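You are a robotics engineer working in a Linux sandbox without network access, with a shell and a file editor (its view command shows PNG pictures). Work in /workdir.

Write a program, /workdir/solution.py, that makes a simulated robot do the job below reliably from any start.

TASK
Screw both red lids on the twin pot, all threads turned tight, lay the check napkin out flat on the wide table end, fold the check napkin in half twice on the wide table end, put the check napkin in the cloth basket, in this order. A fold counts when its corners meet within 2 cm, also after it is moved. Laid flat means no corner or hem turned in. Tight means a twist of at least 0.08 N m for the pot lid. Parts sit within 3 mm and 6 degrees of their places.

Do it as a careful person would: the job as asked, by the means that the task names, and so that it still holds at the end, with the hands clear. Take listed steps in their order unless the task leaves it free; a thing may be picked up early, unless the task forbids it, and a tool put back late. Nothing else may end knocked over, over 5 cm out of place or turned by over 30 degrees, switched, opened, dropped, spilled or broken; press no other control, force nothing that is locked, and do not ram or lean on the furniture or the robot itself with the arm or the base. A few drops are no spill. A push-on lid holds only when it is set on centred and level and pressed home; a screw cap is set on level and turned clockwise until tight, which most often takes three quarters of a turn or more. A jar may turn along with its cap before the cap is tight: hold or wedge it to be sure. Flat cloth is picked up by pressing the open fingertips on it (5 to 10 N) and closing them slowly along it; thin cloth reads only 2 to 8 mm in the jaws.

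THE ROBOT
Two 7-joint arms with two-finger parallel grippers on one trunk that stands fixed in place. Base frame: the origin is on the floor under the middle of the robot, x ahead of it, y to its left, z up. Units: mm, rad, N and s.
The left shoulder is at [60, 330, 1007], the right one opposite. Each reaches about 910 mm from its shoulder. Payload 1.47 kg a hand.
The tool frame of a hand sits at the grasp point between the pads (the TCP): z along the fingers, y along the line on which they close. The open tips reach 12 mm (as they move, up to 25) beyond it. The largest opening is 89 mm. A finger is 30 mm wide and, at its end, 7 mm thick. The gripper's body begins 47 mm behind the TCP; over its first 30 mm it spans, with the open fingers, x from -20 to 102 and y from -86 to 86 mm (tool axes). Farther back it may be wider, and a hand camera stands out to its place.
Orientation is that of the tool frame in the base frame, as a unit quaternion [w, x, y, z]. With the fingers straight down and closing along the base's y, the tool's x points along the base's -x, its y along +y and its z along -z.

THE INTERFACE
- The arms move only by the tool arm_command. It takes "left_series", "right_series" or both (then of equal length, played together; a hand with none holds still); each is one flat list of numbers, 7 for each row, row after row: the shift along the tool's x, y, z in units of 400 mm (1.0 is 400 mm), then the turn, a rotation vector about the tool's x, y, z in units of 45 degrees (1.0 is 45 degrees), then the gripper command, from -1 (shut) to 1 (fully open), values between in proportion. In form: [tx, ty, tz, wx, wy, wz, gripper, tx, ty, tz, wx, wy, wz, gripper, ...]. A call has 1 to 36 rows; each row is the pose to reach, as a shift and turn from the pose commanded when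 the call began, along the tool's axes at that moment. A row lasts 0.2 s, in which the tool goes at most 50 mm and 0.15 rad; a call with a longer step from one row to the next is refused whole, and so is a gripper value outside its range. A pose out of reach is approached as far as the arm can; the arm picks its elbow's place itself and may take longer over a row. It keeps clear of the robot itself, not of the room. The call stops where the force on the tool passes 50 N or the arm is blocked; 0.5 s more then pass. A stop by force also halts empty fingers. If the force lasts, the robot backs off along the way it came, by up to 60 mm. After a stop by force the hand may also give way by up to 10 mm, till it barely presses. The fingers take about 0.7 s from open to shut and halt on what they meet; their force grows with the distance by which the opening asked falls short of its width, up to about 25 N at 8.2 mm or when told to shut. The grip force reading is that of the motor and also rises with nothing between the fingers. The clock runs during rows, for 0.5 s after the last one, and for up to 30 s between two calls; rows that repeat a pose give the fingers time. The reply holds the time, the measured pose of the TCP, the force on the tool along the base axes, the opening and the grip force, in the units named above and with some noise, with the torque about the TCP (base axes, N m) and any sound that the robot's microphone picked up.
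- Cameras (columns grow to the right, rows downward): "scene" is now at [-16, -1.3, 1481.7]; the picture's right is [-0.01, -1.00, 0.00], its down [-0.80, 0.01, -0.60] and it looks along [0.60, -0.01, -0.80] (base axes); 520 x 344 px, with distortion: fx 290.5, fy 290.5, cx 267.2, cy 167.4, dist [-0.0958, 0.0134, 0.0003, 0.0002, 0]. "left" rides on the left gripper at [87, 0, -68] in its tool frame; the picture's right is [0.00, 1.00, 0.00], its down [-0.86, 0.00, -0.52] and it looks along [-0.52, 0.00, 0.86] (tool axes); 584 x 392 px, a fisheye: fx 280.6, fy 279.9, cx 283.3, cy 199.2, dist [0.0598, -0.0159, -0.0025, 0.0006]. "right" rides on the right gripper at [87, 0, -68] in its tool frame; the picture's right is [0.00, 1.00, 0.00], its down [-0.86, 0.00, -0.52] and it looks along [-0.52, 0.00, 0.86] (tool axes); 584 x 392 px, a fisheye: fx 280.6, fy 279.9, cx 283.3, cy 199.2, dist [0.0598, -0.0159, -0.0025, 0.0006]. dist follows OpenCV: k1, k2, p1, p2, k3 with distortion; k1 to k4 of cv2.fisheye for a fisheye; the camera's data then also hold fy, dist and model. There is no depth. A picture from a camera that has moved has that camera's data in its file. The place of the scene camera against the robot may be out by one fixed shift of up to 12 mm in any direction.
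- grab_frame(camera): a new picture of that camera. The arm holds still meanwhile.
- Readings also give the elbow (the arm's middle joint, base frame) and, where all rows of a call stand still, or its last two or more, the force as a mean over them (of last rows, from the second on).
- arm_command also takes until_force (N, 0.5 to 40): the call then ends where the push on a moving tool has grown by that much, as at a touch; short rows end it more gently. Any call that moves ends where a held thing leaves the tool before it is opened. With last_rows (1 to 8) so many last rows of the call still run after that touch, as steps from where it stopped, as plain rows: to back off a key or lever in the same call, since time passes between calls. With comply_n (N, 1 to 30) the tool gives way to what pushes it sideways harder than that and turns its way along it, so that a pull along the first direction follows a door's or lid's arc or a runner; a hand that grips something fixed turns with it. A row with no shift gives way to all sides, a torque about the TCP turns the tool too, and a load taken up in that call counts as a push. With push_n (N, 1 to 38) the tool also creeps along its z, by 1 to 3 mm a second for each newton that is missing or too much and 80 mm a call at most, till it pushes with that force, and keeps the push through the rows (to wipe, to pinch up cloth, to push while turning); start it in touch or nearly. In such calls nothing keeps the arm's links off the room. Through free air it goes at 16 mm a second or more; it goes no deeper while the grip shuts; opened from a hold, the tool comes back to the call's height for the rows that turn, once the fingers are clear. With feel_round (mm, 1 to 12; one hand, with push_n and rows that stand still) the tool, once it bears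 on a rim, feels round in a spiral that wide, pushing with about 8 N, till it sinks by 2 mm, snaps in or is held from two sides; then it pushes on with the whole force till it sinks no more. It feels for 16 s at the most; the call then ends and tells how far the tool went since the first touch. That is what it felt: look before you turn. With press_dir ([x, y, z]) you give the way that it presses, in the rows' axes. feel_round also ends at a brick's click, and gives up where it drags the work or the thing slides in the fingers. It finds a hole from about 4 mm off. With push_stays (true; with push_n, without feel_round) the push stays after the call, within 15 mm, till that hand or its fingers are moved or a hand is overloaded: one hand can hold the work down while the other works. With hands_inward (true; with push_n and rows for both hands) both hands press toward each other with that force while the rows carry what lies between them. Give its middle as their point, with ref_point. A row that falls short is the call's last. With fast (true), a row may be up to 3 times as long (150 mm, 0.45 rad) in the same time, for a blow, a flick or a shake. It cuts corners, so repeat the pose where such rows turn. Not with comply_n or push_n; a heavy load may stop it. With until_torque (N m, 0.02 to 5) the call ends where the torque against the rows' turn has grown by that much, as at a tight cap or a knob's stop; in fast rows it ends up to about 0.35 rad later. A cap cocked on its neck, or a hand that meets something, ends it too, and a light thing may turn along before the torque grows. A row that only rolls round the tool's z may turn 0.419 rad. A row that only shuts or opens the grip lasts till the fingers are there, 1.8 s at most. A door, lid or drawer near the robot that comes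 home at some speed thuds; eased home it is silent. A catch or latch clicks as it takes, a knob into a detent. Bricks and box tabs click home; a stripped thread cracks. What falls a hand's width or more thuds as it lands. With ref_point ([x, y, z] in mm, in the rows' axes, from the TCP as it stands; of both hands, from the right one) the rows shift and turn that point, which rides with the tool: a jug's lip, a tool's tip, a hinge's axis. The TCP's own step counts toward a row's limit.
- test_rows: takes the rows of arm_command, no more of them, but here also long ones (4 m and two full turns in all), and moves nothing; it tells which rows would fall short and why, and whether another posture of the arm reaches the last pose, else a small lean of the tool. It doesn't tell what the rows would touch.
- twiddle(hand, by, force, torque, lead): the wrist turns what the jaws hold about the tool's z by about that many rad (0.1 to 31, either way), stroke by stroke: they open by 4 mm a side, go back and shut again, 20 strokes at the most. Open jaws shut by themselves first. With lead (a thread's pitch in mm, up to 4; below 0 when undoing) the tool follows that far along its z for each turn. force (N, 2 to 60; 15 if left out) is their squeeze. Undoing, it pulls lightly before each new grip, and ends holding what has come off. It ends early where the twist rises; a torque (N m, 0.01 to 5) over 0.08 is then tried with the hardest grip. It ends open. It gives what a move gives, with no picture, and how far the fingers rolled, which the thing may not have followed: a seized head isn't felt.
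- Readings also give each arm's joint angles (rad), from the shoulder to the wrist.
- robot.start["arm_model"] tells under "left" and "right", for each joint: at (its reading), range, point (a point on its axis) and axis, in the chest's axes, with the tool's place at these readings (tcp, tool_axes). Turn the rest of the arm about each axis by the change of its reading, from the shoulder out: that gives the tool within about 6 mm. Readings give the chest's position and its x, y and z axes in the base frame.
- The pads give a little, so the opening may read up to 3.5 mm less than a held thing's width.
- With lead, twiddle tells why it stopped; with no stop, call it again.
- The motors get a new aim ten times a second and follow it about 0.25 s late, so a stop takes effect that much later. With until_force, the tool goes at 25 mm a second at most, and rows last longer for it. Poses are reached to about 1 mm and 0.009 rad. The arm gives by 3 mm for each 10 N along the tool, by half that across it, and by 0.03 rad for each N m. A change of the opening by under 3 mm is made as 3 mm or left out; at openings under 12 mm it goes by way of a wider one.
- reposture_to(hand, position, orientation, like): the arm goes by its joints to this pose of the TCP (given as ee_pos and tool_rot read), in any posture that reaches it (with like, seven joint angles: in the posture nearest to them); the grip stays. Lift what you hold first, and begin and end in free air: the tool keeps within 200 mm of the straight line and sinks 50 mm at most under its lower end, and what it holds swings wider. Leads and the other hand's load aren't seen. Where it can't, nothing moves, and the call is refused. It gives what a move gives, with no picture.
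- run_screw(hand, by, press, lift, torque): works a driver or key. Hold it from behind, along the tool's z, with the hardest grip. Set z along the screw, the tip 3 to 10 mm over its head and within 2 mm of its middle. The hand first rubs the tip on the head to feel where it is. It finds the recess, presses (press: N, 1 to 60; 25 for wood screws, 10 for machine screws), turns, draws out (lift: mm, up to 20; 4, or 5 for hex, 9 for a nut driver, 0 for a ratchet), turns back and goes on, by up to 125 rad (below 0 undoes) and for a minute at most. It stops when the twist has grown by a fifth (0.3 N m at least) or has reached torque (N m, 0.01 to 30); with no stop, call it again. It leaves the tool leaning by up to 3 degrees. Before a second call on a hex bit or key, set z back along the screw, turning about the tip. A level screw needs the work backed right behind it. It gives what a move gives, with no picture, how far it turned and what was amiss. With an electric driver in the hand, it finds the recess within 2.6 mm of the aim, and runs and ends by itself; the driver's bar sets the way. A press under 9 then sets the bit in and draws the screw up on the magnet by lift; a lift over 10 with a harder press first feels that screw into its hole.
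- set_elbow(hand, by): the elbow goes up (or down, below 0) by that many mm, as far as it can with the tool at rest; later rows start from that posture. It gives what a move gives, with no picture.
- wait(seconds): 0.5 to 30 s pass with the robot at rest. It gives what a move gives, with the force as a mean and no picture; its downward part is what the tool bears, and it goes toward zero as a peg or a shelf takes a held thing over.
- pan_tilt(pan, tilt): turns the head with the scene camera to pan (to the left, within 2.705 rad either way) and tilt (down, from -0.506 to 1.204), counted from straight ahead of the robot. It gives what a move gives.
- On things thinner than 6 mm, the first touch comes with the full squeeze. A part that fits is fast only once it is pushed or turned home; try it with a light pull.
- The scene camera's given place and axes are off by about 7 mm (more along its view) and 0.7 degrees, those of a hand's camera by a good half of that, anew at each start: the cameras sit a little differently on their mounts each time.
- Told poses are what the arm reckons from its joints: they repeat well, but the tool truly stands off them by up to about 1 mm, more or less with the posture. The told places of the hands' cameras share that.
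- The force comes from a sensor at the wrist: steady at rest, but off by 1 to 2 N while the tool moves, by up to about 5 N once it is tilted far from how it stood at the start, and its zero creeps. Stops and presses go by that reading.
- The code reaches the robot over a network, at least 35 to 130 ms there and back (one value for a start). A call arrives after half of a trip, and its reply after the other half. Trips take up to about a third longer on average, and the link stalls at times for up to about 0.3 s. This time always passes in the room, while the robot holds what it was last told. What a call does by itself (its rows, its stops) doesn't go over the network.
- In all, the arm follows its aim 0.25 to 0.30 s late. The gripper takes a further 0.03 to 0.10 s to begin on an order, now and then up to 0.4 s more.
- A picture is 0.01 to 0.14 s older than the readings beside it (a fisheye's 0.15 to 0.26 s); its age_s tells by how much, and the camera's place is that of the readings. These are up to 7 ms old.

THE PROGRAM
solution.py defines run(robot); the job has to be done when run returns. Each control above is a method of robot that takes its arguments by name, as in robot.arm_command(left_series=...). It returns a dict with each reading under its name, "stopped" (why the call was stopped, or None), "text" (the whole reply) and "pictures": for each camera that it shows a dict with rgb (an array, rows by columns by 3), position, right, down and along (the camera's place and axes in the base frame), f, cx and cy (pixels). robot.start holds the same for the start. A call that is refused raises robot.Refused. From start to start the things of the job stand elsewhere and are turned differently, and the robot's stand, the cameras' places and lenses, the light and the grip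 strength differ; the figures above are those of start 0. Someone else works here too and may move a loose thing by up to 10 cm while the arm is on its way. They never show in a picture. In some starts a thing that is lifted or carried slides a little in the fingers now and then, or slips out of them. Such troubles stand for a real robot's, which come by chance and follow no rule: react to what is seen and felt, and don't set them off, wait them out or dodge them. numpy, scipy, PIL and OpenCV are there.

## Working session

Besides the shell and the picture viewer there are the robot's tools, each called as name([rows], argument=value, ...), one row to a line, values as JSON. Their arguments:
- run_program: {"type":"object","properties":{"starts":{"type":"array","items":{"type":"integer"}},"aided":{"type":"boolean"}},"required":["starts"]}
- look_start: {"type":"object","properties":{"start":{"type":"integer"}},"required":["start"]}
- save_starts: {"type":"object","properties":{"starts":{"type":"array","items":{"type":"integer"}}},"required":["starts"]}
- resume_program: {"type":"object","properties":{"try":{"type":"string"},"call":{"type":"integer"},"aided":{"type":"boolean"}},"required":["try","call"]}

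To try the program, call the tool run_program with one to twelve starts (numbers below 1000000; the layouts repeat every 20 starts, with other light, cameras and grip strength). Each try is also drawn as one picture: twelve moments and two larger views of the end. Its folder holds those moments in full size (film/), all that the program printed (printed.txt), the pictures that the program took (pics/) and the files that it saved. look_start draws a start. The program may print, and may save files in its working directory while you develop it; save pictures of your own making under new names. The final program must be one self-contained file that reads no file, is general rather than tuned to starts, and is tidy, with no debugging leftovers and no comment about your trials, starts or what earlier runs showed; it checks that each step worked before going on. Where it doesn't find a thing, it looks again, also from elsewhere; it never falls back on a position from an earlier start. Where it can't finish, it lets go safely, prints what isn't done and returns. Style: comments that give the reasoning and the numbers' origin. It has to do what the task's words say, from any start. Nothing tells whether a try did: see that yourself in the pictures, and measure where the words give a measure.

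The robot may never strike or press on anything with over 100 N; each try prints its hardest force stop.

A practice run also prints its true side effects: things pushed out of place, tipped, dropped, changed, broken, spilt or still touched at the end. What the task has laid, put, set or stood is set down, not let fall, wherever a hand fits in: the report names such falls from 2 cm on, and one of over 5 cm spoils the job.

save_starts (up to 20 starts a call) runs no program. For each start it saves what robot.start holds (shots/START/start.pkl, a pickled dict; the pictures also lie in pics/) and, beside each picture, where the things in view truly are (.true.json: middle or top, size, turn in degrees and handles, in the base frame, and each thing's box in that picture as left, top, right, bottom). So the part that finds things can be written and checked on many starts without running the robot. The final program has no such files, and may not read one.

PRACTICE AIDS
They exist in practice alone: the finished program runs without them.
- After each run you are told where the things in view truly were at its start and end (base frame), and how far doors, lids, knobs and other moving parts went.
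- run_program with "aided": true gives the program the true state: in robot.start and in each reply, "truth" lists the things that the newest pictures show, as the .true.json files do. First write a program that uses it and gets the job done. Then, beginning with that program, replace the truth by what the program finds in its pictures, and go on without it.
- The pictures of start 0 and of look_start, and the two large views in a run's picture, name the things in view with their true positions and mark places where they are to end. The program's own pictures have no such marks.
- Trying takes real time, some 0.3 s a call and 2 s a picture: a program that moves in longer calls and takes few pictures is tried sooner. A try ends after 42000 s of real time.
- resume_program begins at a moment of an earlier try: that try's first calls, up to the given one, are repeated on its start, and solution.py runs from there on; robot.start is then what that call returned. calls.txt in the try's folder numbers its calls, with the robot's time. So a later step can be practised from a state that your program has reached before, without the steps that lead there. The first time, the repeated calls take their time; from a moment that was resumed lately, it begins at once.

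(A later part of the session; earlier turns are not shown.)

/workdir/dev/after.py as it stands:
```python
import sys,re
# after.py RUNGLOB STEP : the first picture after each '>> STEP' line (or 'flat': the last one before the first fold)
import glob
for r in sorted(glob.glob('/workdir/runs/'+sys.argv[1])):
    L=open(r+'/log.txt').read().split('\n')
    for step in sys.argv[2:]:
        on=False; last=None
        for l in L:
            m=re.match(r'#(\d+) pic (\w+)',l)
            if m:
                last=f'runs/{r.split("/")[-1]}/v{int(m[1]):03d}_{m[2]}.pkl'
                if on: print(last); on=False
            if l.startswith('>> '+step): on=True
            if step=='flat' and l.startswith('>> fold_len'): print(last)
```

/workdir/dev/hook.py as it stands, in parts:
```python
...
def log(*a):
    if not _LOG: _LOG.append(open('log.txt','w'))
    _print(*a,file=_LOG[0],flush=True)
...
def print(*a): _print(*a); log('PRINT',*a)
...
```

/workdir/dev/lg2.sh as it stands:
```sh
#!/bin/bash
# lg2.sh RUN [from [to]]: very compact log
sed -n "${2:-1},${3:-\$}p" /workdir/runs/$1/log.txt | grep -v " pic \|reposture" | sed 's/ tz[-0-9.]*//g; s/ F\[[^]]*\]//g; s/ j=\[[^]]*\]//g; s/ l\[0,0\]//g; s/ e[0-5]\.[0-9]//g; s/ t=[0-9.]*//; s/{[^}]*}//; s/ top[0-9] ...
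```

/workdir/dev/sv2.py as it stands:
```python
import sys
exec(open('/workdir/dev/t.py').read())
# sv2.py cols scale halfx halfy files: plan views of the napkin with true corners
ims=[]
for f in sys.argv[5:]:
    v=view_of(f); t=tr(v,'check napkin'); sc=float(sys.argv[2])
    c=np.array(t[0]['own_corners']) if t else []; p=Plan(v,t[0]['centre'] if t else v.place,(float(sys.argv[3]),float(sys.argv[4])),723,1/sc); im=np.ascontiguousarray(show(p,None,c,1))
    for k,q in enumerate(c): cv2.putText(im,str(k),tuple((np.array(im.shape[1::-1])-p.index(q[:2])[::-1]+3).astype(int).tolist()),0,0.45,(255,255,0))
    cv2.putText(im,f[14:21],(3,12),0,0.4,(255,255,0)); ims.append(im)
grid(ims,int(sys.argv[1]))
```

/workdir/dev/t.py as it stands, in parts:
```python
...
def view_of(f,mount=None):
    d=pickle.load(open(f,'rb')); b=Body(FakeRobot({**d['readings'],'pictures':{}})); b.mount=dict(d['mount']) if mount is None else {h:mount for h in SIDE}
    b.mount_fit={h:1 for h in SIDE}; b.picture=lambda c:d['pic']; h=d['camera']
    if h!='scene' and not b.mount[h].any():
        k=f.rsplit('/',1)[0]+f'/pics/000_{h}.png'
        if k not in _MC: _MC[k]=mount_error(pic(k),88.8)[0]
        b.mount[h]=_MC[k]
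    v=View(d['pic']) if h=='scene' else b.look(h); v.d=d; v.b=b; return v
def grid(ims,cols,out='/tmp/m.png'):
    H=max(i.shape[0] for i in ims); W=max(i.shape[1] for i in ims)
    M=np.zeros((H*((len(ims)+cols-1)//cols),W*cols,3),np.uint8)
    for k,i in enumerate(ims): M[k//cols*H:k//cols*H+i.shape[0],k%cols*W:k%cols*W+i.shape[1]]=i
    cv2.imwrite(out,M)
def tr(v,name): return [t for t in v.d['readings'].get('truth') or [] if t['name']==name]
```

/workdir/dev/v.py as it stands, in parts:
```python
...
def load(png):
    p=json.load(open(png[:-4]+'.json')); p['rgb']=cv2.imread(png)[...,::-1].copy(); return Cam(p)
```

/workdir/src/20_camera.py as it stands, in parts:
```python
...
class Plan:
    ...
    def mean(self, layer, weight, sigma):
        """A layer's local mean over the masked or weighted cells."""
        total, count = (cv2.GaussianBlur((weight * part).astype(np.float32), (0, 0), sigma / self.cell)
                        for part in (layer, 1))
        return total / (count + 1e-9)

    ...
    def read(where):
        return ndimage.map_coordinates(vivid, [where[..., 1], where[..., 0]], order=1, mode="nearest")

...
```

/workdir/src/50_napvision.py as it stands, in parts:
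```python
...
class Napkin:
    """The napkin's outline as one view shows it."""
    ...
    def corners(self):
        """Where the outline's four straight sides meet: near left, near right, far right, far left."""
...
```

View /tmp/m.png

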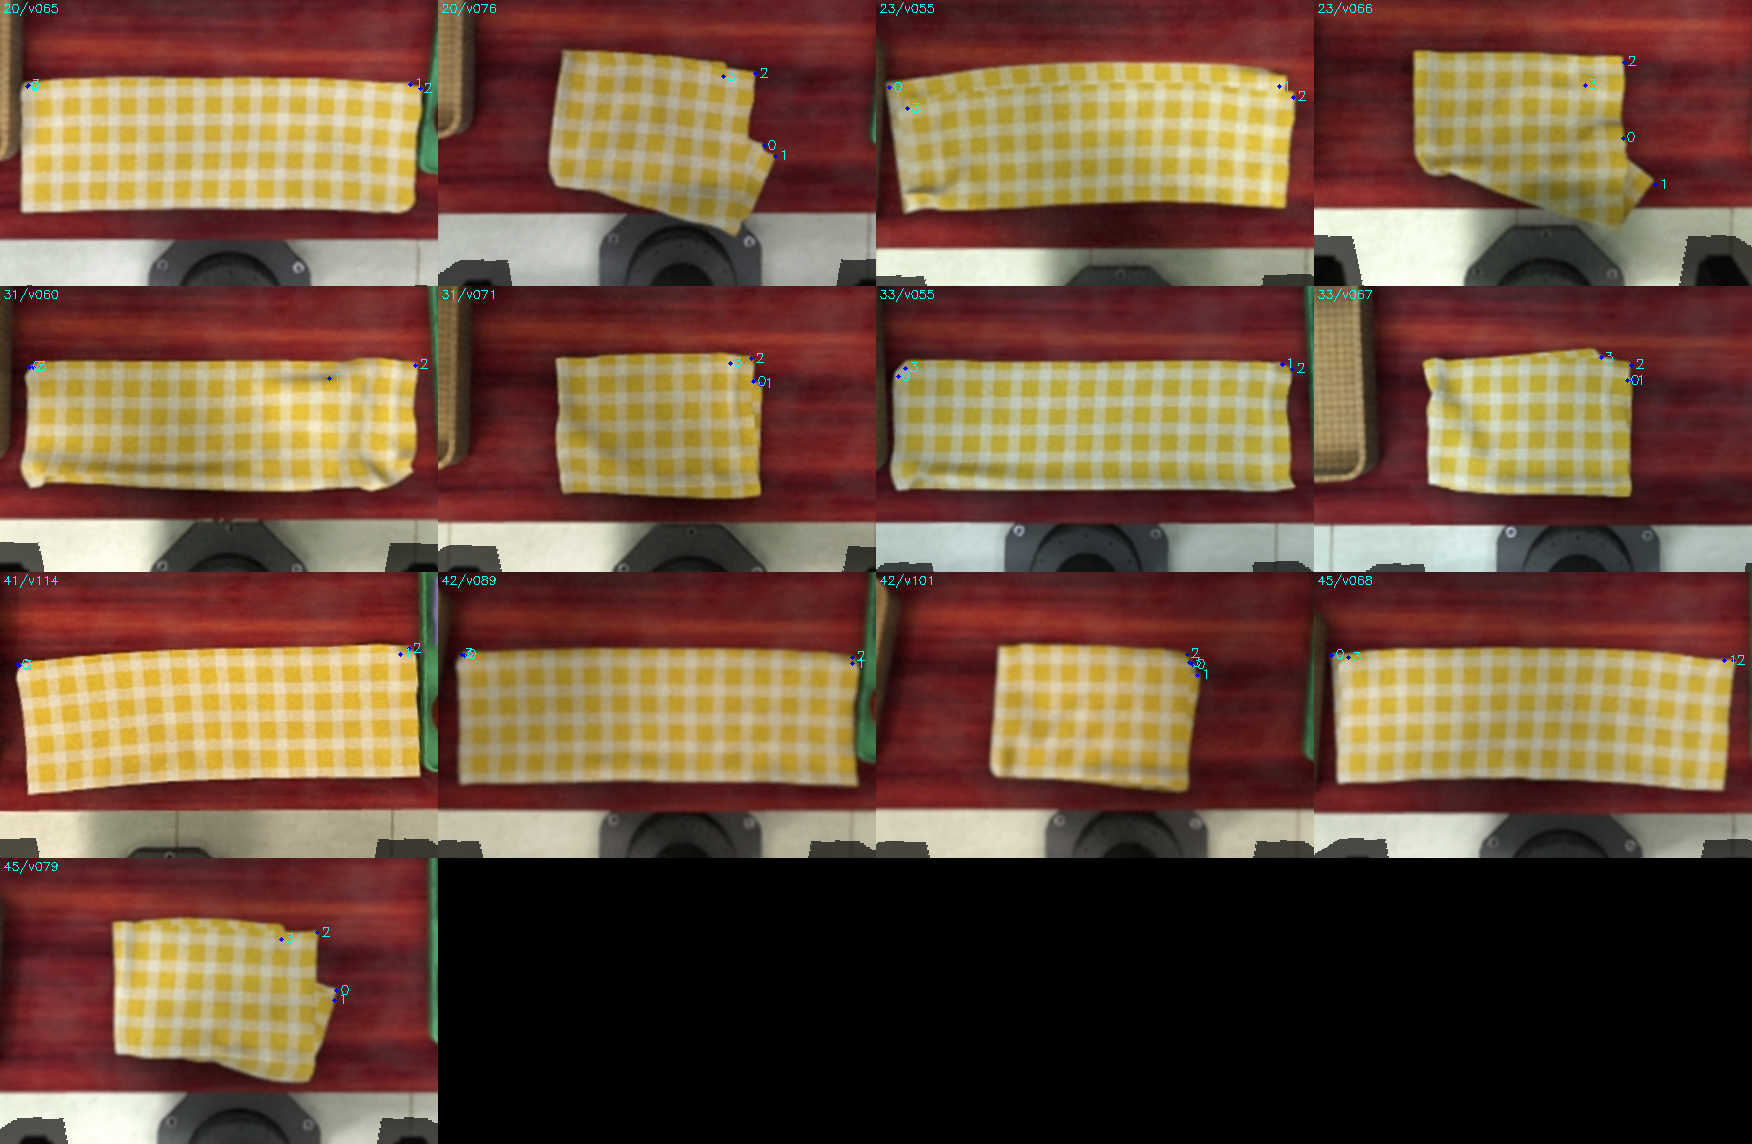

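```bash
cd /workdir; for s in 20 23 31 33 41 42 45; do echo "== $s"; awk '/>> fold_len/{f=1} /put_in_basket/{f=0} f' runs/038_start$s/log.txt | grep -v " pic \|repost\|^gap\|SEEN" | python3 -c "
import sys,re
for l in sys.stdin:
    if l[0]=='#':
        t=re.search(r'top(\d+)',l); print(l.split()[0], '/'.join(re.findall(r'op([\d.]+)',l)), 't'+str(int(t[1])-720) if t else '',end='; ')
    elif l[0]=='>': print()
"; echo; done; awk '/>> fold_len/{f=1} /put_in_basket/{f=0} f' runs/038_start42/log.txt > /tmp/l.txt; grep -n ">> fold_len" runs/038_start42/log.txt; dev/lg2.sh 038_start42 $(grep -n ">> fold_len" runs/038_start42/log.txt | cut -d: -f1) | head -24
```

```text
== 20

#57 32.1/32.3/729 t9; #58 2.0/2.0/739 t19; #59 2.0/2.0/739 t19; #60 2.0/2.0/877 t157; #61 2.0/2.0/742 t22; #62 16.0/16.0/736 t16; #63 16.0/16.0/734 t14; #64 88.8/88.8/734 t14; 
#66 42.4/40.7/734 t14; #67 42.4/40.7/734 t14; #68 2.0/7.6/737 t17; #69 2.0/2.0/742 t22; #70 2.0/2.0/946 t226; #71 2.0/2.4/749 t29; #72 16.0/16.0/748 t28; #73 16.0/16.0/749 t29; #74 16.0/16.0/749 t29; #75 88.8/88.8/749 t29; #77 88.8/749 t29; 
== 23

#47 32.4/32.4/730 t10; #48 1.4/1.1/734 t14; #49 1.4/1.1/736 t16; #50 1.4/1.1/875 t155; #51 1.4/1.1/739 t19; #52 15.5/16.6/738 t18; #53 15.5/16.6/738 t18; #54 88.9/88.9/738 t18; 
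#56 42.1/41.8/738 t18; #57 42.1/41.8/738 t18; #58 8.6/10.4/737 t17; #59 8.6/10.4/740 t20; #60 8.6/10.4/948 t228; #61 8.6/10.4/748 t28; #62 15.5/16.6/747 t27; #63 15.5/16.6/747 t27; #64 15.5/16.6/747 t27; #65 88.6/88.9/747 t27; #67 88.6/747 t27; 
== 31

#52 31.6/32.1/729 t9; #53 1.6/1.6/734 t14; #54 1.6/1.6/735 t15; #55 1.6/1.6/872 t152; #56 1.6/1.6/741 t21; #57 15.7/15.7/744 t24; #58 15.7/15.7/744 t24; #59 88.8/88.8/744 t24; 
#61 43.5/43.5/744 t24; #62 43.5/41.6/745 t25; #63 3.2/2.4/747 t27; #64 3.2/2.4/750 t30; #65 3.2/2.4/952 t232; #66 3.2/2.4/745 t25; #67 15.9/16.5/744 t24; #68 15.9/16.5/742 t22; #69 15.9/16.5/742 t22; #70 88.8/88.8/742 t22; #72 88.8/742 t22; 
== 33

#47 31.7/32.0/729 t9; #48 1.6/1.6/732 t12; #49 1.6/1.6/737 t17; #50 1.6/1.6/873 t153; #51 1.6/1.6/739 t19; #52 15.7/15.7/734 t14; #53 15.7/15.7/737 t17; #54 88.7/88.7/737 t17; 
#57 41.6/41.9/737 t17; #58 41.6/41.9/738 t18; #59 3.2/2.0/744 t24; #60 3.2/1.6/751 t31; #61 3.2/1.6/950 t230; #62 3.2/1.6/744 t24; #63 16.4/15.7/742 t22; #64 16.4/15.7/742 t22; #65 16.4/15.7/742 t22; #66 88.7/88.7/742 t22; #68 88.7/742 t22; 
== 41

#106 31.6/32.0/730 t10; #107 2.0/2.0/736 t16; #108 2.0/2.0/737 t17; #109 2.0/2.0/878 t158; #110 2.0/2.0/741 t21; #111 16.0/16.0/735 t15; #112 16.0/16.0/732 t12; #113 88.8/88.8/732 t12; 
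#115 40.8/42.0/732 t12; #116 40.8/42.0/732 t12; #117 2.8/2.0/740 t20; #118 2.8/2.0/745 t25; #121 0.0/1.6/925 t205; 
== 42

#81 31.4/31.4/728 t8; #82 1.9/1.9/738 t18; #83 1.9/1.9/739 t19; #84 1.9/1.9/877 t157; #85 1.9/1.9/742 t22; #86 15.9/15.9/737 t17; #87 15.9/15.9/733 t13; #88 88.8/88.8/733 t13; 
#91 41.4/42.2/733 t13; #92 41.4/42.2/733 t13; #93 3.3/3.0/742 t22; #94 3.3/3.0/747 t27; #95 3.3/3.0/951 t231; #96 3.7/3.0/744 t24; #97 16.3/15.5/744 t24; #98 16.3/15.5/747 t27; #99 16.3/15.5/747 t27; #100 88.4/88.8/747 t27; #102 88.4/747 t27; 
== 45

#60 32.0/31.7/731 t11; #61 1.9/1.9/734 t14; #62 1.9/1.9/738 t18; #63 1.9/1.9/878 t158; #64 1.9/1.9/743 t23; #65 16.0/16.0/736 t16; #66 16.0/16.0/733 t13; #67 88.8/88.8/733 t13; 
#69 43.5/40.8/733 t13; #70 43.5/40.8/733 t13; #71 10.4/2.9/740 t20; #72 10.4/2.9/746 t26; #73 10.4/2.9/949 t229; #74 10.4/2.9/750 t30; #75 16.3/15.7/751 t31; #76 16.3/15.7/753 t33; #77 16.3/16.0/753 t33; #78 88.8/88.8/753 t33; #80 88.8/753 t33; 
111:>> fold_lengthwise
>> fold_lengthwise
#81 L[488,250,4] y270 op31.4 R[489,-118,5] y270 op31.4 | [[348,264,721],[351,-136,725],[622,-139,721],[622,273,721]] o0.99
#82 L[490,249,1] y270 op1.9 R[490,-117,1] y270 op1.9 | [[368,270,721],[365,-137,725],[610,-141,721],[613,272,721]] o0.91
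#83 L[488,250,6] y270 op1.9 R[489,-118,6] y270 op1.9 | [[366,269,721],[365,-136,725],[609,-140,721],[610,272,721]] o0.9
#84 L[561,251,144] y270 op1.9 R[561,-117,144] y270 op1.9 | [[570,271,741],[556,-132,740],[557,-134,743],[571,273,743]] o0.12
#85 L[369,250,9] y270 l[15,0] op1.9 R[369,-118,9] y270 l[15,0] op1.9 | [[491,269,722],[482,-140,726],[488,-140,723],[492,272,721]] o0.49
#86 L[370,250,9] y270 l[15,0] op15.9 R[369,-118,9] y270 l[15,0] op15.9 | [[491,269,722],[482,-140,726],[489,-140,722],[492,272,721]] o0.5
#87 L[344,250,90] y270 l[15,0] op15.9 R[344,-119,90] y270 l[15,0] op15.9 
#88 R[396,69,303] y180 l[20,0] op88.8 L[351,440,240] y180 op88.8 
gap 436 [330. 71.]
SEEN [[357, 275], [357, -143], [496, -150], [496, 275]] sides [417, 139, 425, 139] gaps [1, 1, 12, 6] area 0.525
PRINT fold1 [409.1, 409.0, 3.3, 8.1, 412.2, 412.0]
>> fold_crosswise
#91 L[481,213,131] y180 op41.4 R[374,-87,132] y360 l[12,0] op42.2 
#92 L[479,63,5] y180 op41.4 R[375,63,8] y360 l[12,0] op42.2 
#93 L[479,63,1] y180 op3.3 R[377,64,4] y360 l[12,0] op3.0 | [[499,251,721],[482,-120,725],[490,-117,723],[499,253,721]] o0.46
#94 L[479,63,8] y180 op3.3 R[377,63,9] y360 l[12,0] op3.0 | [[498,250,721],[483,-120,724],[490,-117,722],[498,253,721]] o0.45
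#95 L[479,-105,213] y180 op3.3 R[375,-103,214] y360 l[12,0] op3.0 | [[485,-81,740],[474,-107,742],[492,-99,754],[480,-80,743]] o0.06
#96 L[481,156,7] y180 op3.7 R[377,155,7] y360 l[12,0] op3.0 | [[480,-27,728],[471,-34,722],[494,-25,721],[482,-23,727]] o0.25
#97 L[481,157,8] y180 op16.3 R[379,154,7] y360 l[12,0] op15.5 | [[480,-27,727],[471,-34,722],[494,-24,721],[482,-23,727]] o0.25
#98 L[480,180,86] y180 op16.3 R[374,180,86] y360 l[12,0] op15.5 | [[480,-27,727],[469,-32,724],[491,-21,721],[482,-23,727]] o0.26
#99 L[481,310,136] y180 op16.3 R[375,50,136] y360 l[12,0] op15.5 
#100 R[394,72,303] y180 l[20,0] op88.4 L[352,440,241] y180 op88.8 
gap 436 [330. 71.]
```

```bash
cd /workdir; python3 - <<'EOF'
exec(open('/workdir/dev/t.py').read())
ims=[]
for f,box in (('runs/037_start23/v098_right.pkl',(0,150,90,270)),('runs/037_start20/v054_right.pkl',(0,150,350,530)),('runs/037_start23/v116_right.pkl',(0,150,60,240))):
    v=view_of(f); ims.append(cv2.resize(np.clip(v.rgb[box[0]:box[1],box[2]:box[3],::-1]*1.6,0,255).astype(np.uint8),None,fx=3,fy=3,interpolation=cv2.INTER_CUBIC))
grid(ims,3)
v=view_of('runs/038_start42/v089_right.pkl'); print(tr(v,'check napkin'))
EOF
```

```text
[{'name': 'check napkin', 'centre': [428.0, 66.0, 722.0], 'corners': [[356.0, 269.0, 726.0], [357.0, -138.0, 733.0], [489.0, -140.0, 722.0], [492.0, 272.0, 721.0]], 'top_z': 733.0, 'own_corners': [[491.0, 269.0, 722.0], [482.0, -140.0, 726.0], [489.0, -140.0, 722.0], [492.0, 272.0, 721.0]], 'lies_open': 0.5}]
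```

View /tmp/m.png

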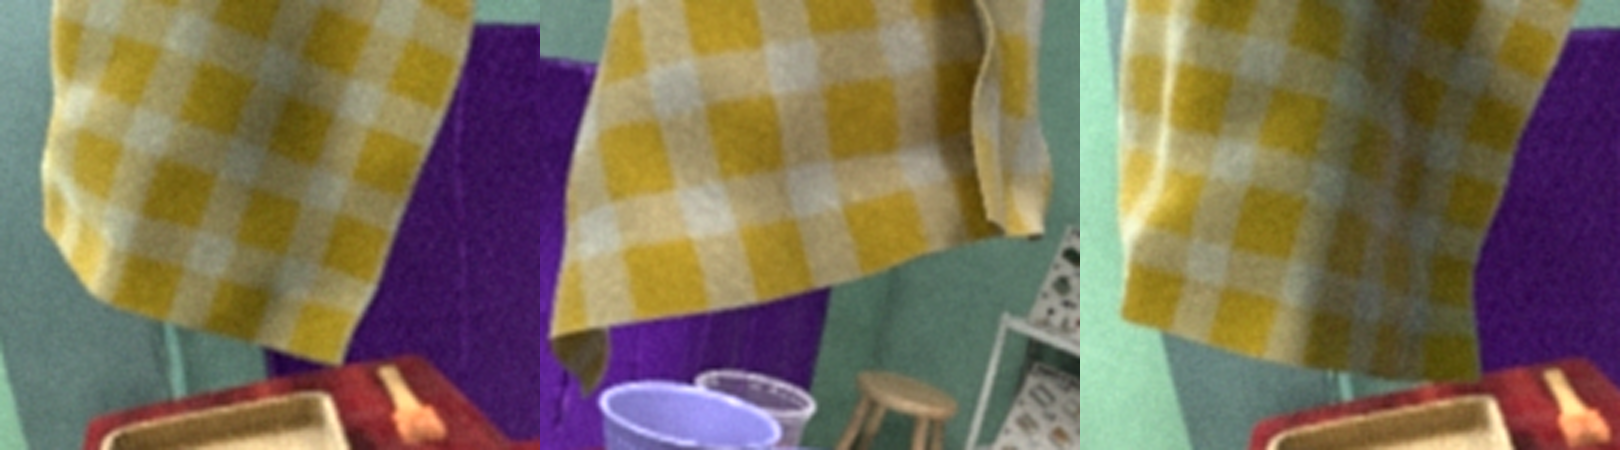

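```bash
cd /workdir; cat > dev/fl.py <<'EOF'
import re,sys,glob,json,numpy as np
np.set_printoptions(suppress=True,linewidth=200)
def steps(run,name):
    out=[];on=False
    for l in open(run+'/log.txt'):
        if l.startswith('>>'): on=l.startswith('>> '+name); out+= [[]] if on else []
        elif on and '| [[' in l:
            H={m[0]:np.array(json.loads(m[1])) for m in re.findall(r'([LR])(\[[-\d,]+\])',l)}
            out[-1].append((H,np.array(json.loads(re.search(r'\| (\[\[.*\]\])',l)[1]))-[0,0,720],int(re.search(r'top(\d+)',l)[1])-720))
    return out
if __name__=='__main__':
  for r in sorted(glob.glob('runs/'+sys.argv[1])):
    for S in steps(r,'fold_len'):
        H,c,_=S[0]; print(r[-2:],'aim',H['L'][0]-(c[0,0]+c[3,0])/2,H['R'][0]-(c[1,0]+c[2,0])/2,'z0',c[:,2],'moved',(S[1][1]-c)[:,0],end=' ')
        H,c,t=S[3]; print('hang',t-c[:,2],'dy',c[0,1]-c[3,1],c[1,1]-c[2,1],end=' ')
        c=S[6][1]; print('end',c[0]-c[3],c[1]-c[2])
    for S in steps(r,'fold_cross'):
        if len(S)>7:
            H,c,t=S[4]; print('     f2 moved',(S[2][1]-S[1][1])[:,1],'hang',t-c[:,2],'x',c[:,0]-H['L'][0],'end x',S[7][1][:,0]-H['L'][0],'y',S[7][1][:,1]-S[5][0]['L'][1])
EOF
python3 dev/fl.py '038_*'
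```

```text
20 aim 1.0 6.0 z0 [1 8 2 3] moved [ 17  20 -10 -13] hang [133 138 118 133] dy 1 10 end [-2  1  0] [ 5 10 -6]
     f2 moved [ -9   9  16 -16] hang [225 225 207 206] x [-80 -69   5   2] end x [-81 -92  -5  -8] y [-196 -208 -187 -153]
23 aim 11.5 10.0 z0 [ 1 10  1  1] moved [ 34  16 -12  -8] hang [133 151 127 112] dy 23 18 end [22 19  0] [11 15 -5]
     f2 moved [-16  10  17 -15] hang [227 227 207 192] x [ -84 -125  -21  -31] end x [-100 -149  -20  -44] y [-190 -224 -191 -150]
31 aim 6.5 7.0 z0 [1 4 1 1] moved [19 22 -9 -7] hang [131 129 127 127] dy 5 66 end [ 0  5 -1] [-14  91   4]
     f2 moved [-15  15  15 -23] hang [213 212 209 194] x [ 3 -5 11 21] end x [-2 -5 22 17] y [-186 -193 -184 -161]
33 aim 8.0 9.5 z0 [1 5 1 1] moved [25 21 -8 -4] hang [132 136 129 129] dy 11 4 end [-9  8  0] [ 5 11  0]
     f2 moved [-14  11  16 -19] hang [212 212 206 191] x [ -1 -12   4  19] end x [-1 -1 15 23] y [-187 -193 -192 -160]
41 aim 5.0 -0.5 z0 [ 1 10  1  1] moved [ 19  17 -13 -12] hang [137 132 134 133] dy 4 11 end [ 1  2 -1] [-6  9  4]
42 aim 3.0 2.5 z0 [1 5 1 1] moved [ 20  14 -12  -9] hang [136 137 134 134] dy -2 2 end [-1 -3  1] [-7  0  4]
     f2 moved [-18  20  23 -19] hang [211 209 197 208] x [ 6 -5 13  1] end x [  1 -10  12   3] y [-183 -188 -177 -179]
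45 aim 7.0 4.0 z0 [1 6 4 1] moved [ 19  18 -13  -8] hang [137 138 137 132] dy 18 13 end [ 3 18 -1] [ 0  9 -5]
     f2 moved [-20  17  18 -20] hang [228 226 210 191] x [-33 -44  10   7] end x [-49 -59  12   5] y [-211 -209 -191 -153]
```

```bash
cd /workdir; python3 - <<'EOF'
import glob,pickle,numpy as np
np.set_printoptions(suppress=True,linewidth=200)
D=[]
for f in sorted(glob.glob('runs/0[123]*/v*.pkl')):
    try: d=pickle.load(open(f,'rb'))
    except Exception: continue
    for t in (d.get('readings') or {}).get('truth') or []:
        if t['name']=='check napkin':
            o=np.array(t['own_corners']); c=np.array(t['corners'])
            for p in c:
                for q in o:
                    x=np.linalg.norm(p-q)
                    if 5<x<75 and t['lies_open']>0.75: D.append(round(x))
print(sorted(set((x,D.count(x)) for x in D)))
EOF
```

```text
[(13, 10), (14, 1), (20, 1), (25, 1), (26, 6), (27, 2), (28, 3), (29, 1), (34, 1), (36, 1), (39, 1), (44, 1), (47, 1)]
```

```bash
cd /workdir; cat > /tmp/y.py <<'EOF'
exec(open('/workdir/dev/t.py').read())
import subprocess
F=subprocess.check_output("python3 dev/after.py '038_*' flat",shell=True,text=True).split()
for f in F:
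    v=view_of(f); t=np.array(tr(v,'check napkin')[0]['own_corners']); n=Napkin(v,t.mean(0),(250,400))
    print(f[14:21],(n.corners()-t[:,:2]).round().astype(int).tolist(),'flat dy',t[0,1]-t[3,1],t[1,1]-t[2,1],'dx',t[0,0]-t[1,0],t[3,0]-t[2,0],'mount',v.d['mount']['right'][:3].round(1),np.degrees(v.d['mount']['right'][3:]).round(2))
for s in range(20):
    T={t['name']+str(i):t for p in glob.glob(f'shots/{s}/pics/*.true.json') for i,t in enumerate(json.load(open(p)) if isinstance(json.load(open(p)),list) else json.load(open(p)).get('things',[]))}
    b=[t for t in T.values() if t['name']=='cloth basket' and 'centre' in t]
    if b: c=b[0]['centre']; print(s,c[:2],round(np.hypot(c[0]-60,c[1]-85+330)),end='; ')
EOF
python3 /tmp/y.py; python3 dev/sv2.py 4 0.95 160 230 $(python3 dev/after.py '038_*' flat); echo; dev/lg2.sh 038_start41 | tail -7 | cut -c1-260
```

```text
20/v056 [[-2, 2], [5, -3], [6, 2], [7, 0]] flat dy 5.0 18.0 dx 5.0 1.0 mount [ 5.7 -0.9  0. ] [-0.02  0.01  0.02]
23/v046 [[7, -1], [9, -2], [10, -1], [14, 9]] flat dy 14.0 18.0 dx 3.0 -2.0 mount [-1.2  3.6 -1.1] [-0.06 -0.06  0.04]
31/v051 [[5, 2], [6, -4], [7, 1], [7, 3]] flat dy 5.0 14.0 dx 1.0 -2.0 mount [-5.9  1.9  2.8] [-0.02 -0.06  0.02]
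33/v046 [[7, 8], [6, 0], [10, 4], [7, 8]] flat dy 4.0 13.0 dx -1.0 0.0 mount [ 6.9  1.3 -5.1] [-0.01 -0.03 -0.12]
41/v105 [[1, -3], [2, -10], [0, -4], [2, 1]] flat dy -13.0 -3.0 dx -18.0 -17.0 mount [-2.8  0.2  1. ] [-0.47 -0.07  0.07]
42/v080 [[3, 4], [1, -3], [4, -1], [2, 3]] flat dy -9.0 3.0 dx -3.0 0.0 mount [ 1.9  2.9 -2.2] [-0.2  -0.01  0.03]
45/v059 [[4, -1], [5, -5], [3, 0], [9, 6]] flat dy 21.0 22.0 dx 11.0 1.0 mount [ 3.4 -2.3 -7.4] [-0.06 -0.01  0.1 ]
0 [538.0, 342.0] 757; 1 [667.0, 238.0] 776; 2 [478.0, 394.0] 764; 3 [609.0, 397.0] 845; 4 [519.0, 438.0] 823; 5 [500.0, 425.0] 802; 6 [566.0, 297.0] 741; 8 [515.0, 438.0] 821; 10 [530.0, 392.0] 792; 11 [590.0, 350.0] 797; 12 [530.0, 357.0] 764; 13 [476.0, 331.0] 711; 14 [589.0, 376.0] 816; 15 [571.0, 359.0] 791; 16 [443.0, 497.0] 835; 17 [578.0, 404.0] 830; 18 [560.0, 464.0] 868; 19 [511.0, 367.0] 760; 
#115 R[680,-275,130] y182 op40.8 L[575,21,134] y2 l[12,0] op42.0 
#116 R[678,-125,5] y182 op40.8 L[576,-129,9] y2 l[12,0] op42.0 
#117 R[679,-124,3] y182 op2.8 L[579,-130,4] y2 l[13,0] e6.2 op2.0 | [[679,70,721],[694,-301,725],[702,-297,721],[676,67,722]] o0.45
#118 R[678,-125,8] y182 op2.8 L[578,-129,9] y2 l[12,0] op2.0 | [[679,70,721],[692,-301,724],[701,-298,721],[677,67,722]] o0.45
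#121 R[668,-153,213] y183 l[9,2] e58.5 op0.0 L[614,-54,197] y46 l[15,12] e166.0 op1.6 the arm fell short | [[596,68,721],[564,22,721],[612,16,721],[632,33,721]] o0.14
PRINT SETBACK the arm fell short
PRINT 326.9 2453
```

View /tmp/m.png

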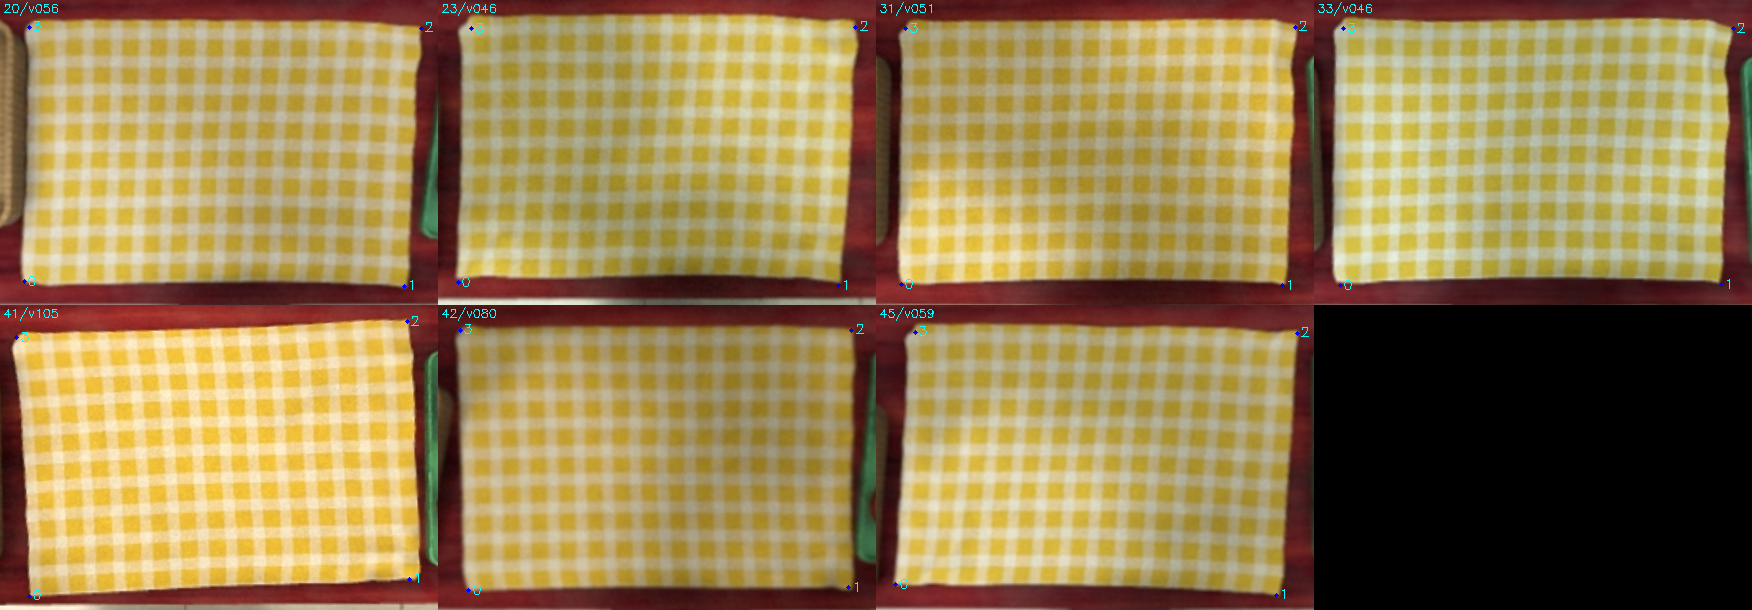

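```bash
cd /workdir; ls src dev runs; wc -l src/*.py
```

```text
dev:
after.py
base.py
build.sh
c1.py
c2.py
cal.py
cal2.py
col.py
e1.py
e10.py
e2.py
e3.py
e4.py
e5.py
e6.py
e7.py
e8.py
e9.py
fl.py
hook.py
l1.py
lg.sh
lg2.sh
mk.sh
mont.py
n1.py
n2.py
n3.py
n4.py
n5.py
raw.py
rb.sh
s1.py
sc.py
sv.py
sv2.py
t.py
v.py

runs:
002_start0
003_start0
004_start0
004_start1
005_start0
006_start0
007_start0
008_start1
009_start1
010_start1
011_start1
012_start16
012_start2
012_start21
012_start33
012_start5
012_start9
013_start5
013_start9
014_start5
014_start9
015_start9
016_start9
017_start9
018_start9
019_start9
020_start9
021_start9
022_start9
023_start9
024_start9
025_start9
026_start9
027_start9
028_start9
029_start9
030_start9
031_start9
032_start9
033_start101
033_start116
033_start138
034_start41
034_start42
034_start45
035_start20
035_start23
035_start24
035_start33
035_start36
035_start41
035_start42
035_start45
036_start36
036_start41
036_start42
036_start45
037_start20
037_start23
037_start24
037_start31
037_start36
037_start41
037_start42
037_start45
038_start20
038_start23
038_start31
038_start33
038_start36
038_start41
038_start42
038_start45

src:
10_head.py
20_camera.py
30_body.py
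35_survey.py
40_lidvision.py
45_lids.py
50_napvision.py
60_spread.py
70_fold.py
80_basket.py
   68 src/10_head.py
  188 src/20_camera.py
  246 src/30_body.py
   92 src/35_survey.py
  137 src/40_lidvision.py
  160 src/45_lids.py
  125 src/50_napvision.py
  274 src/60_spread.py
   74 src/70_fold.py
   47 src/80_basket.py
 1411 total
```

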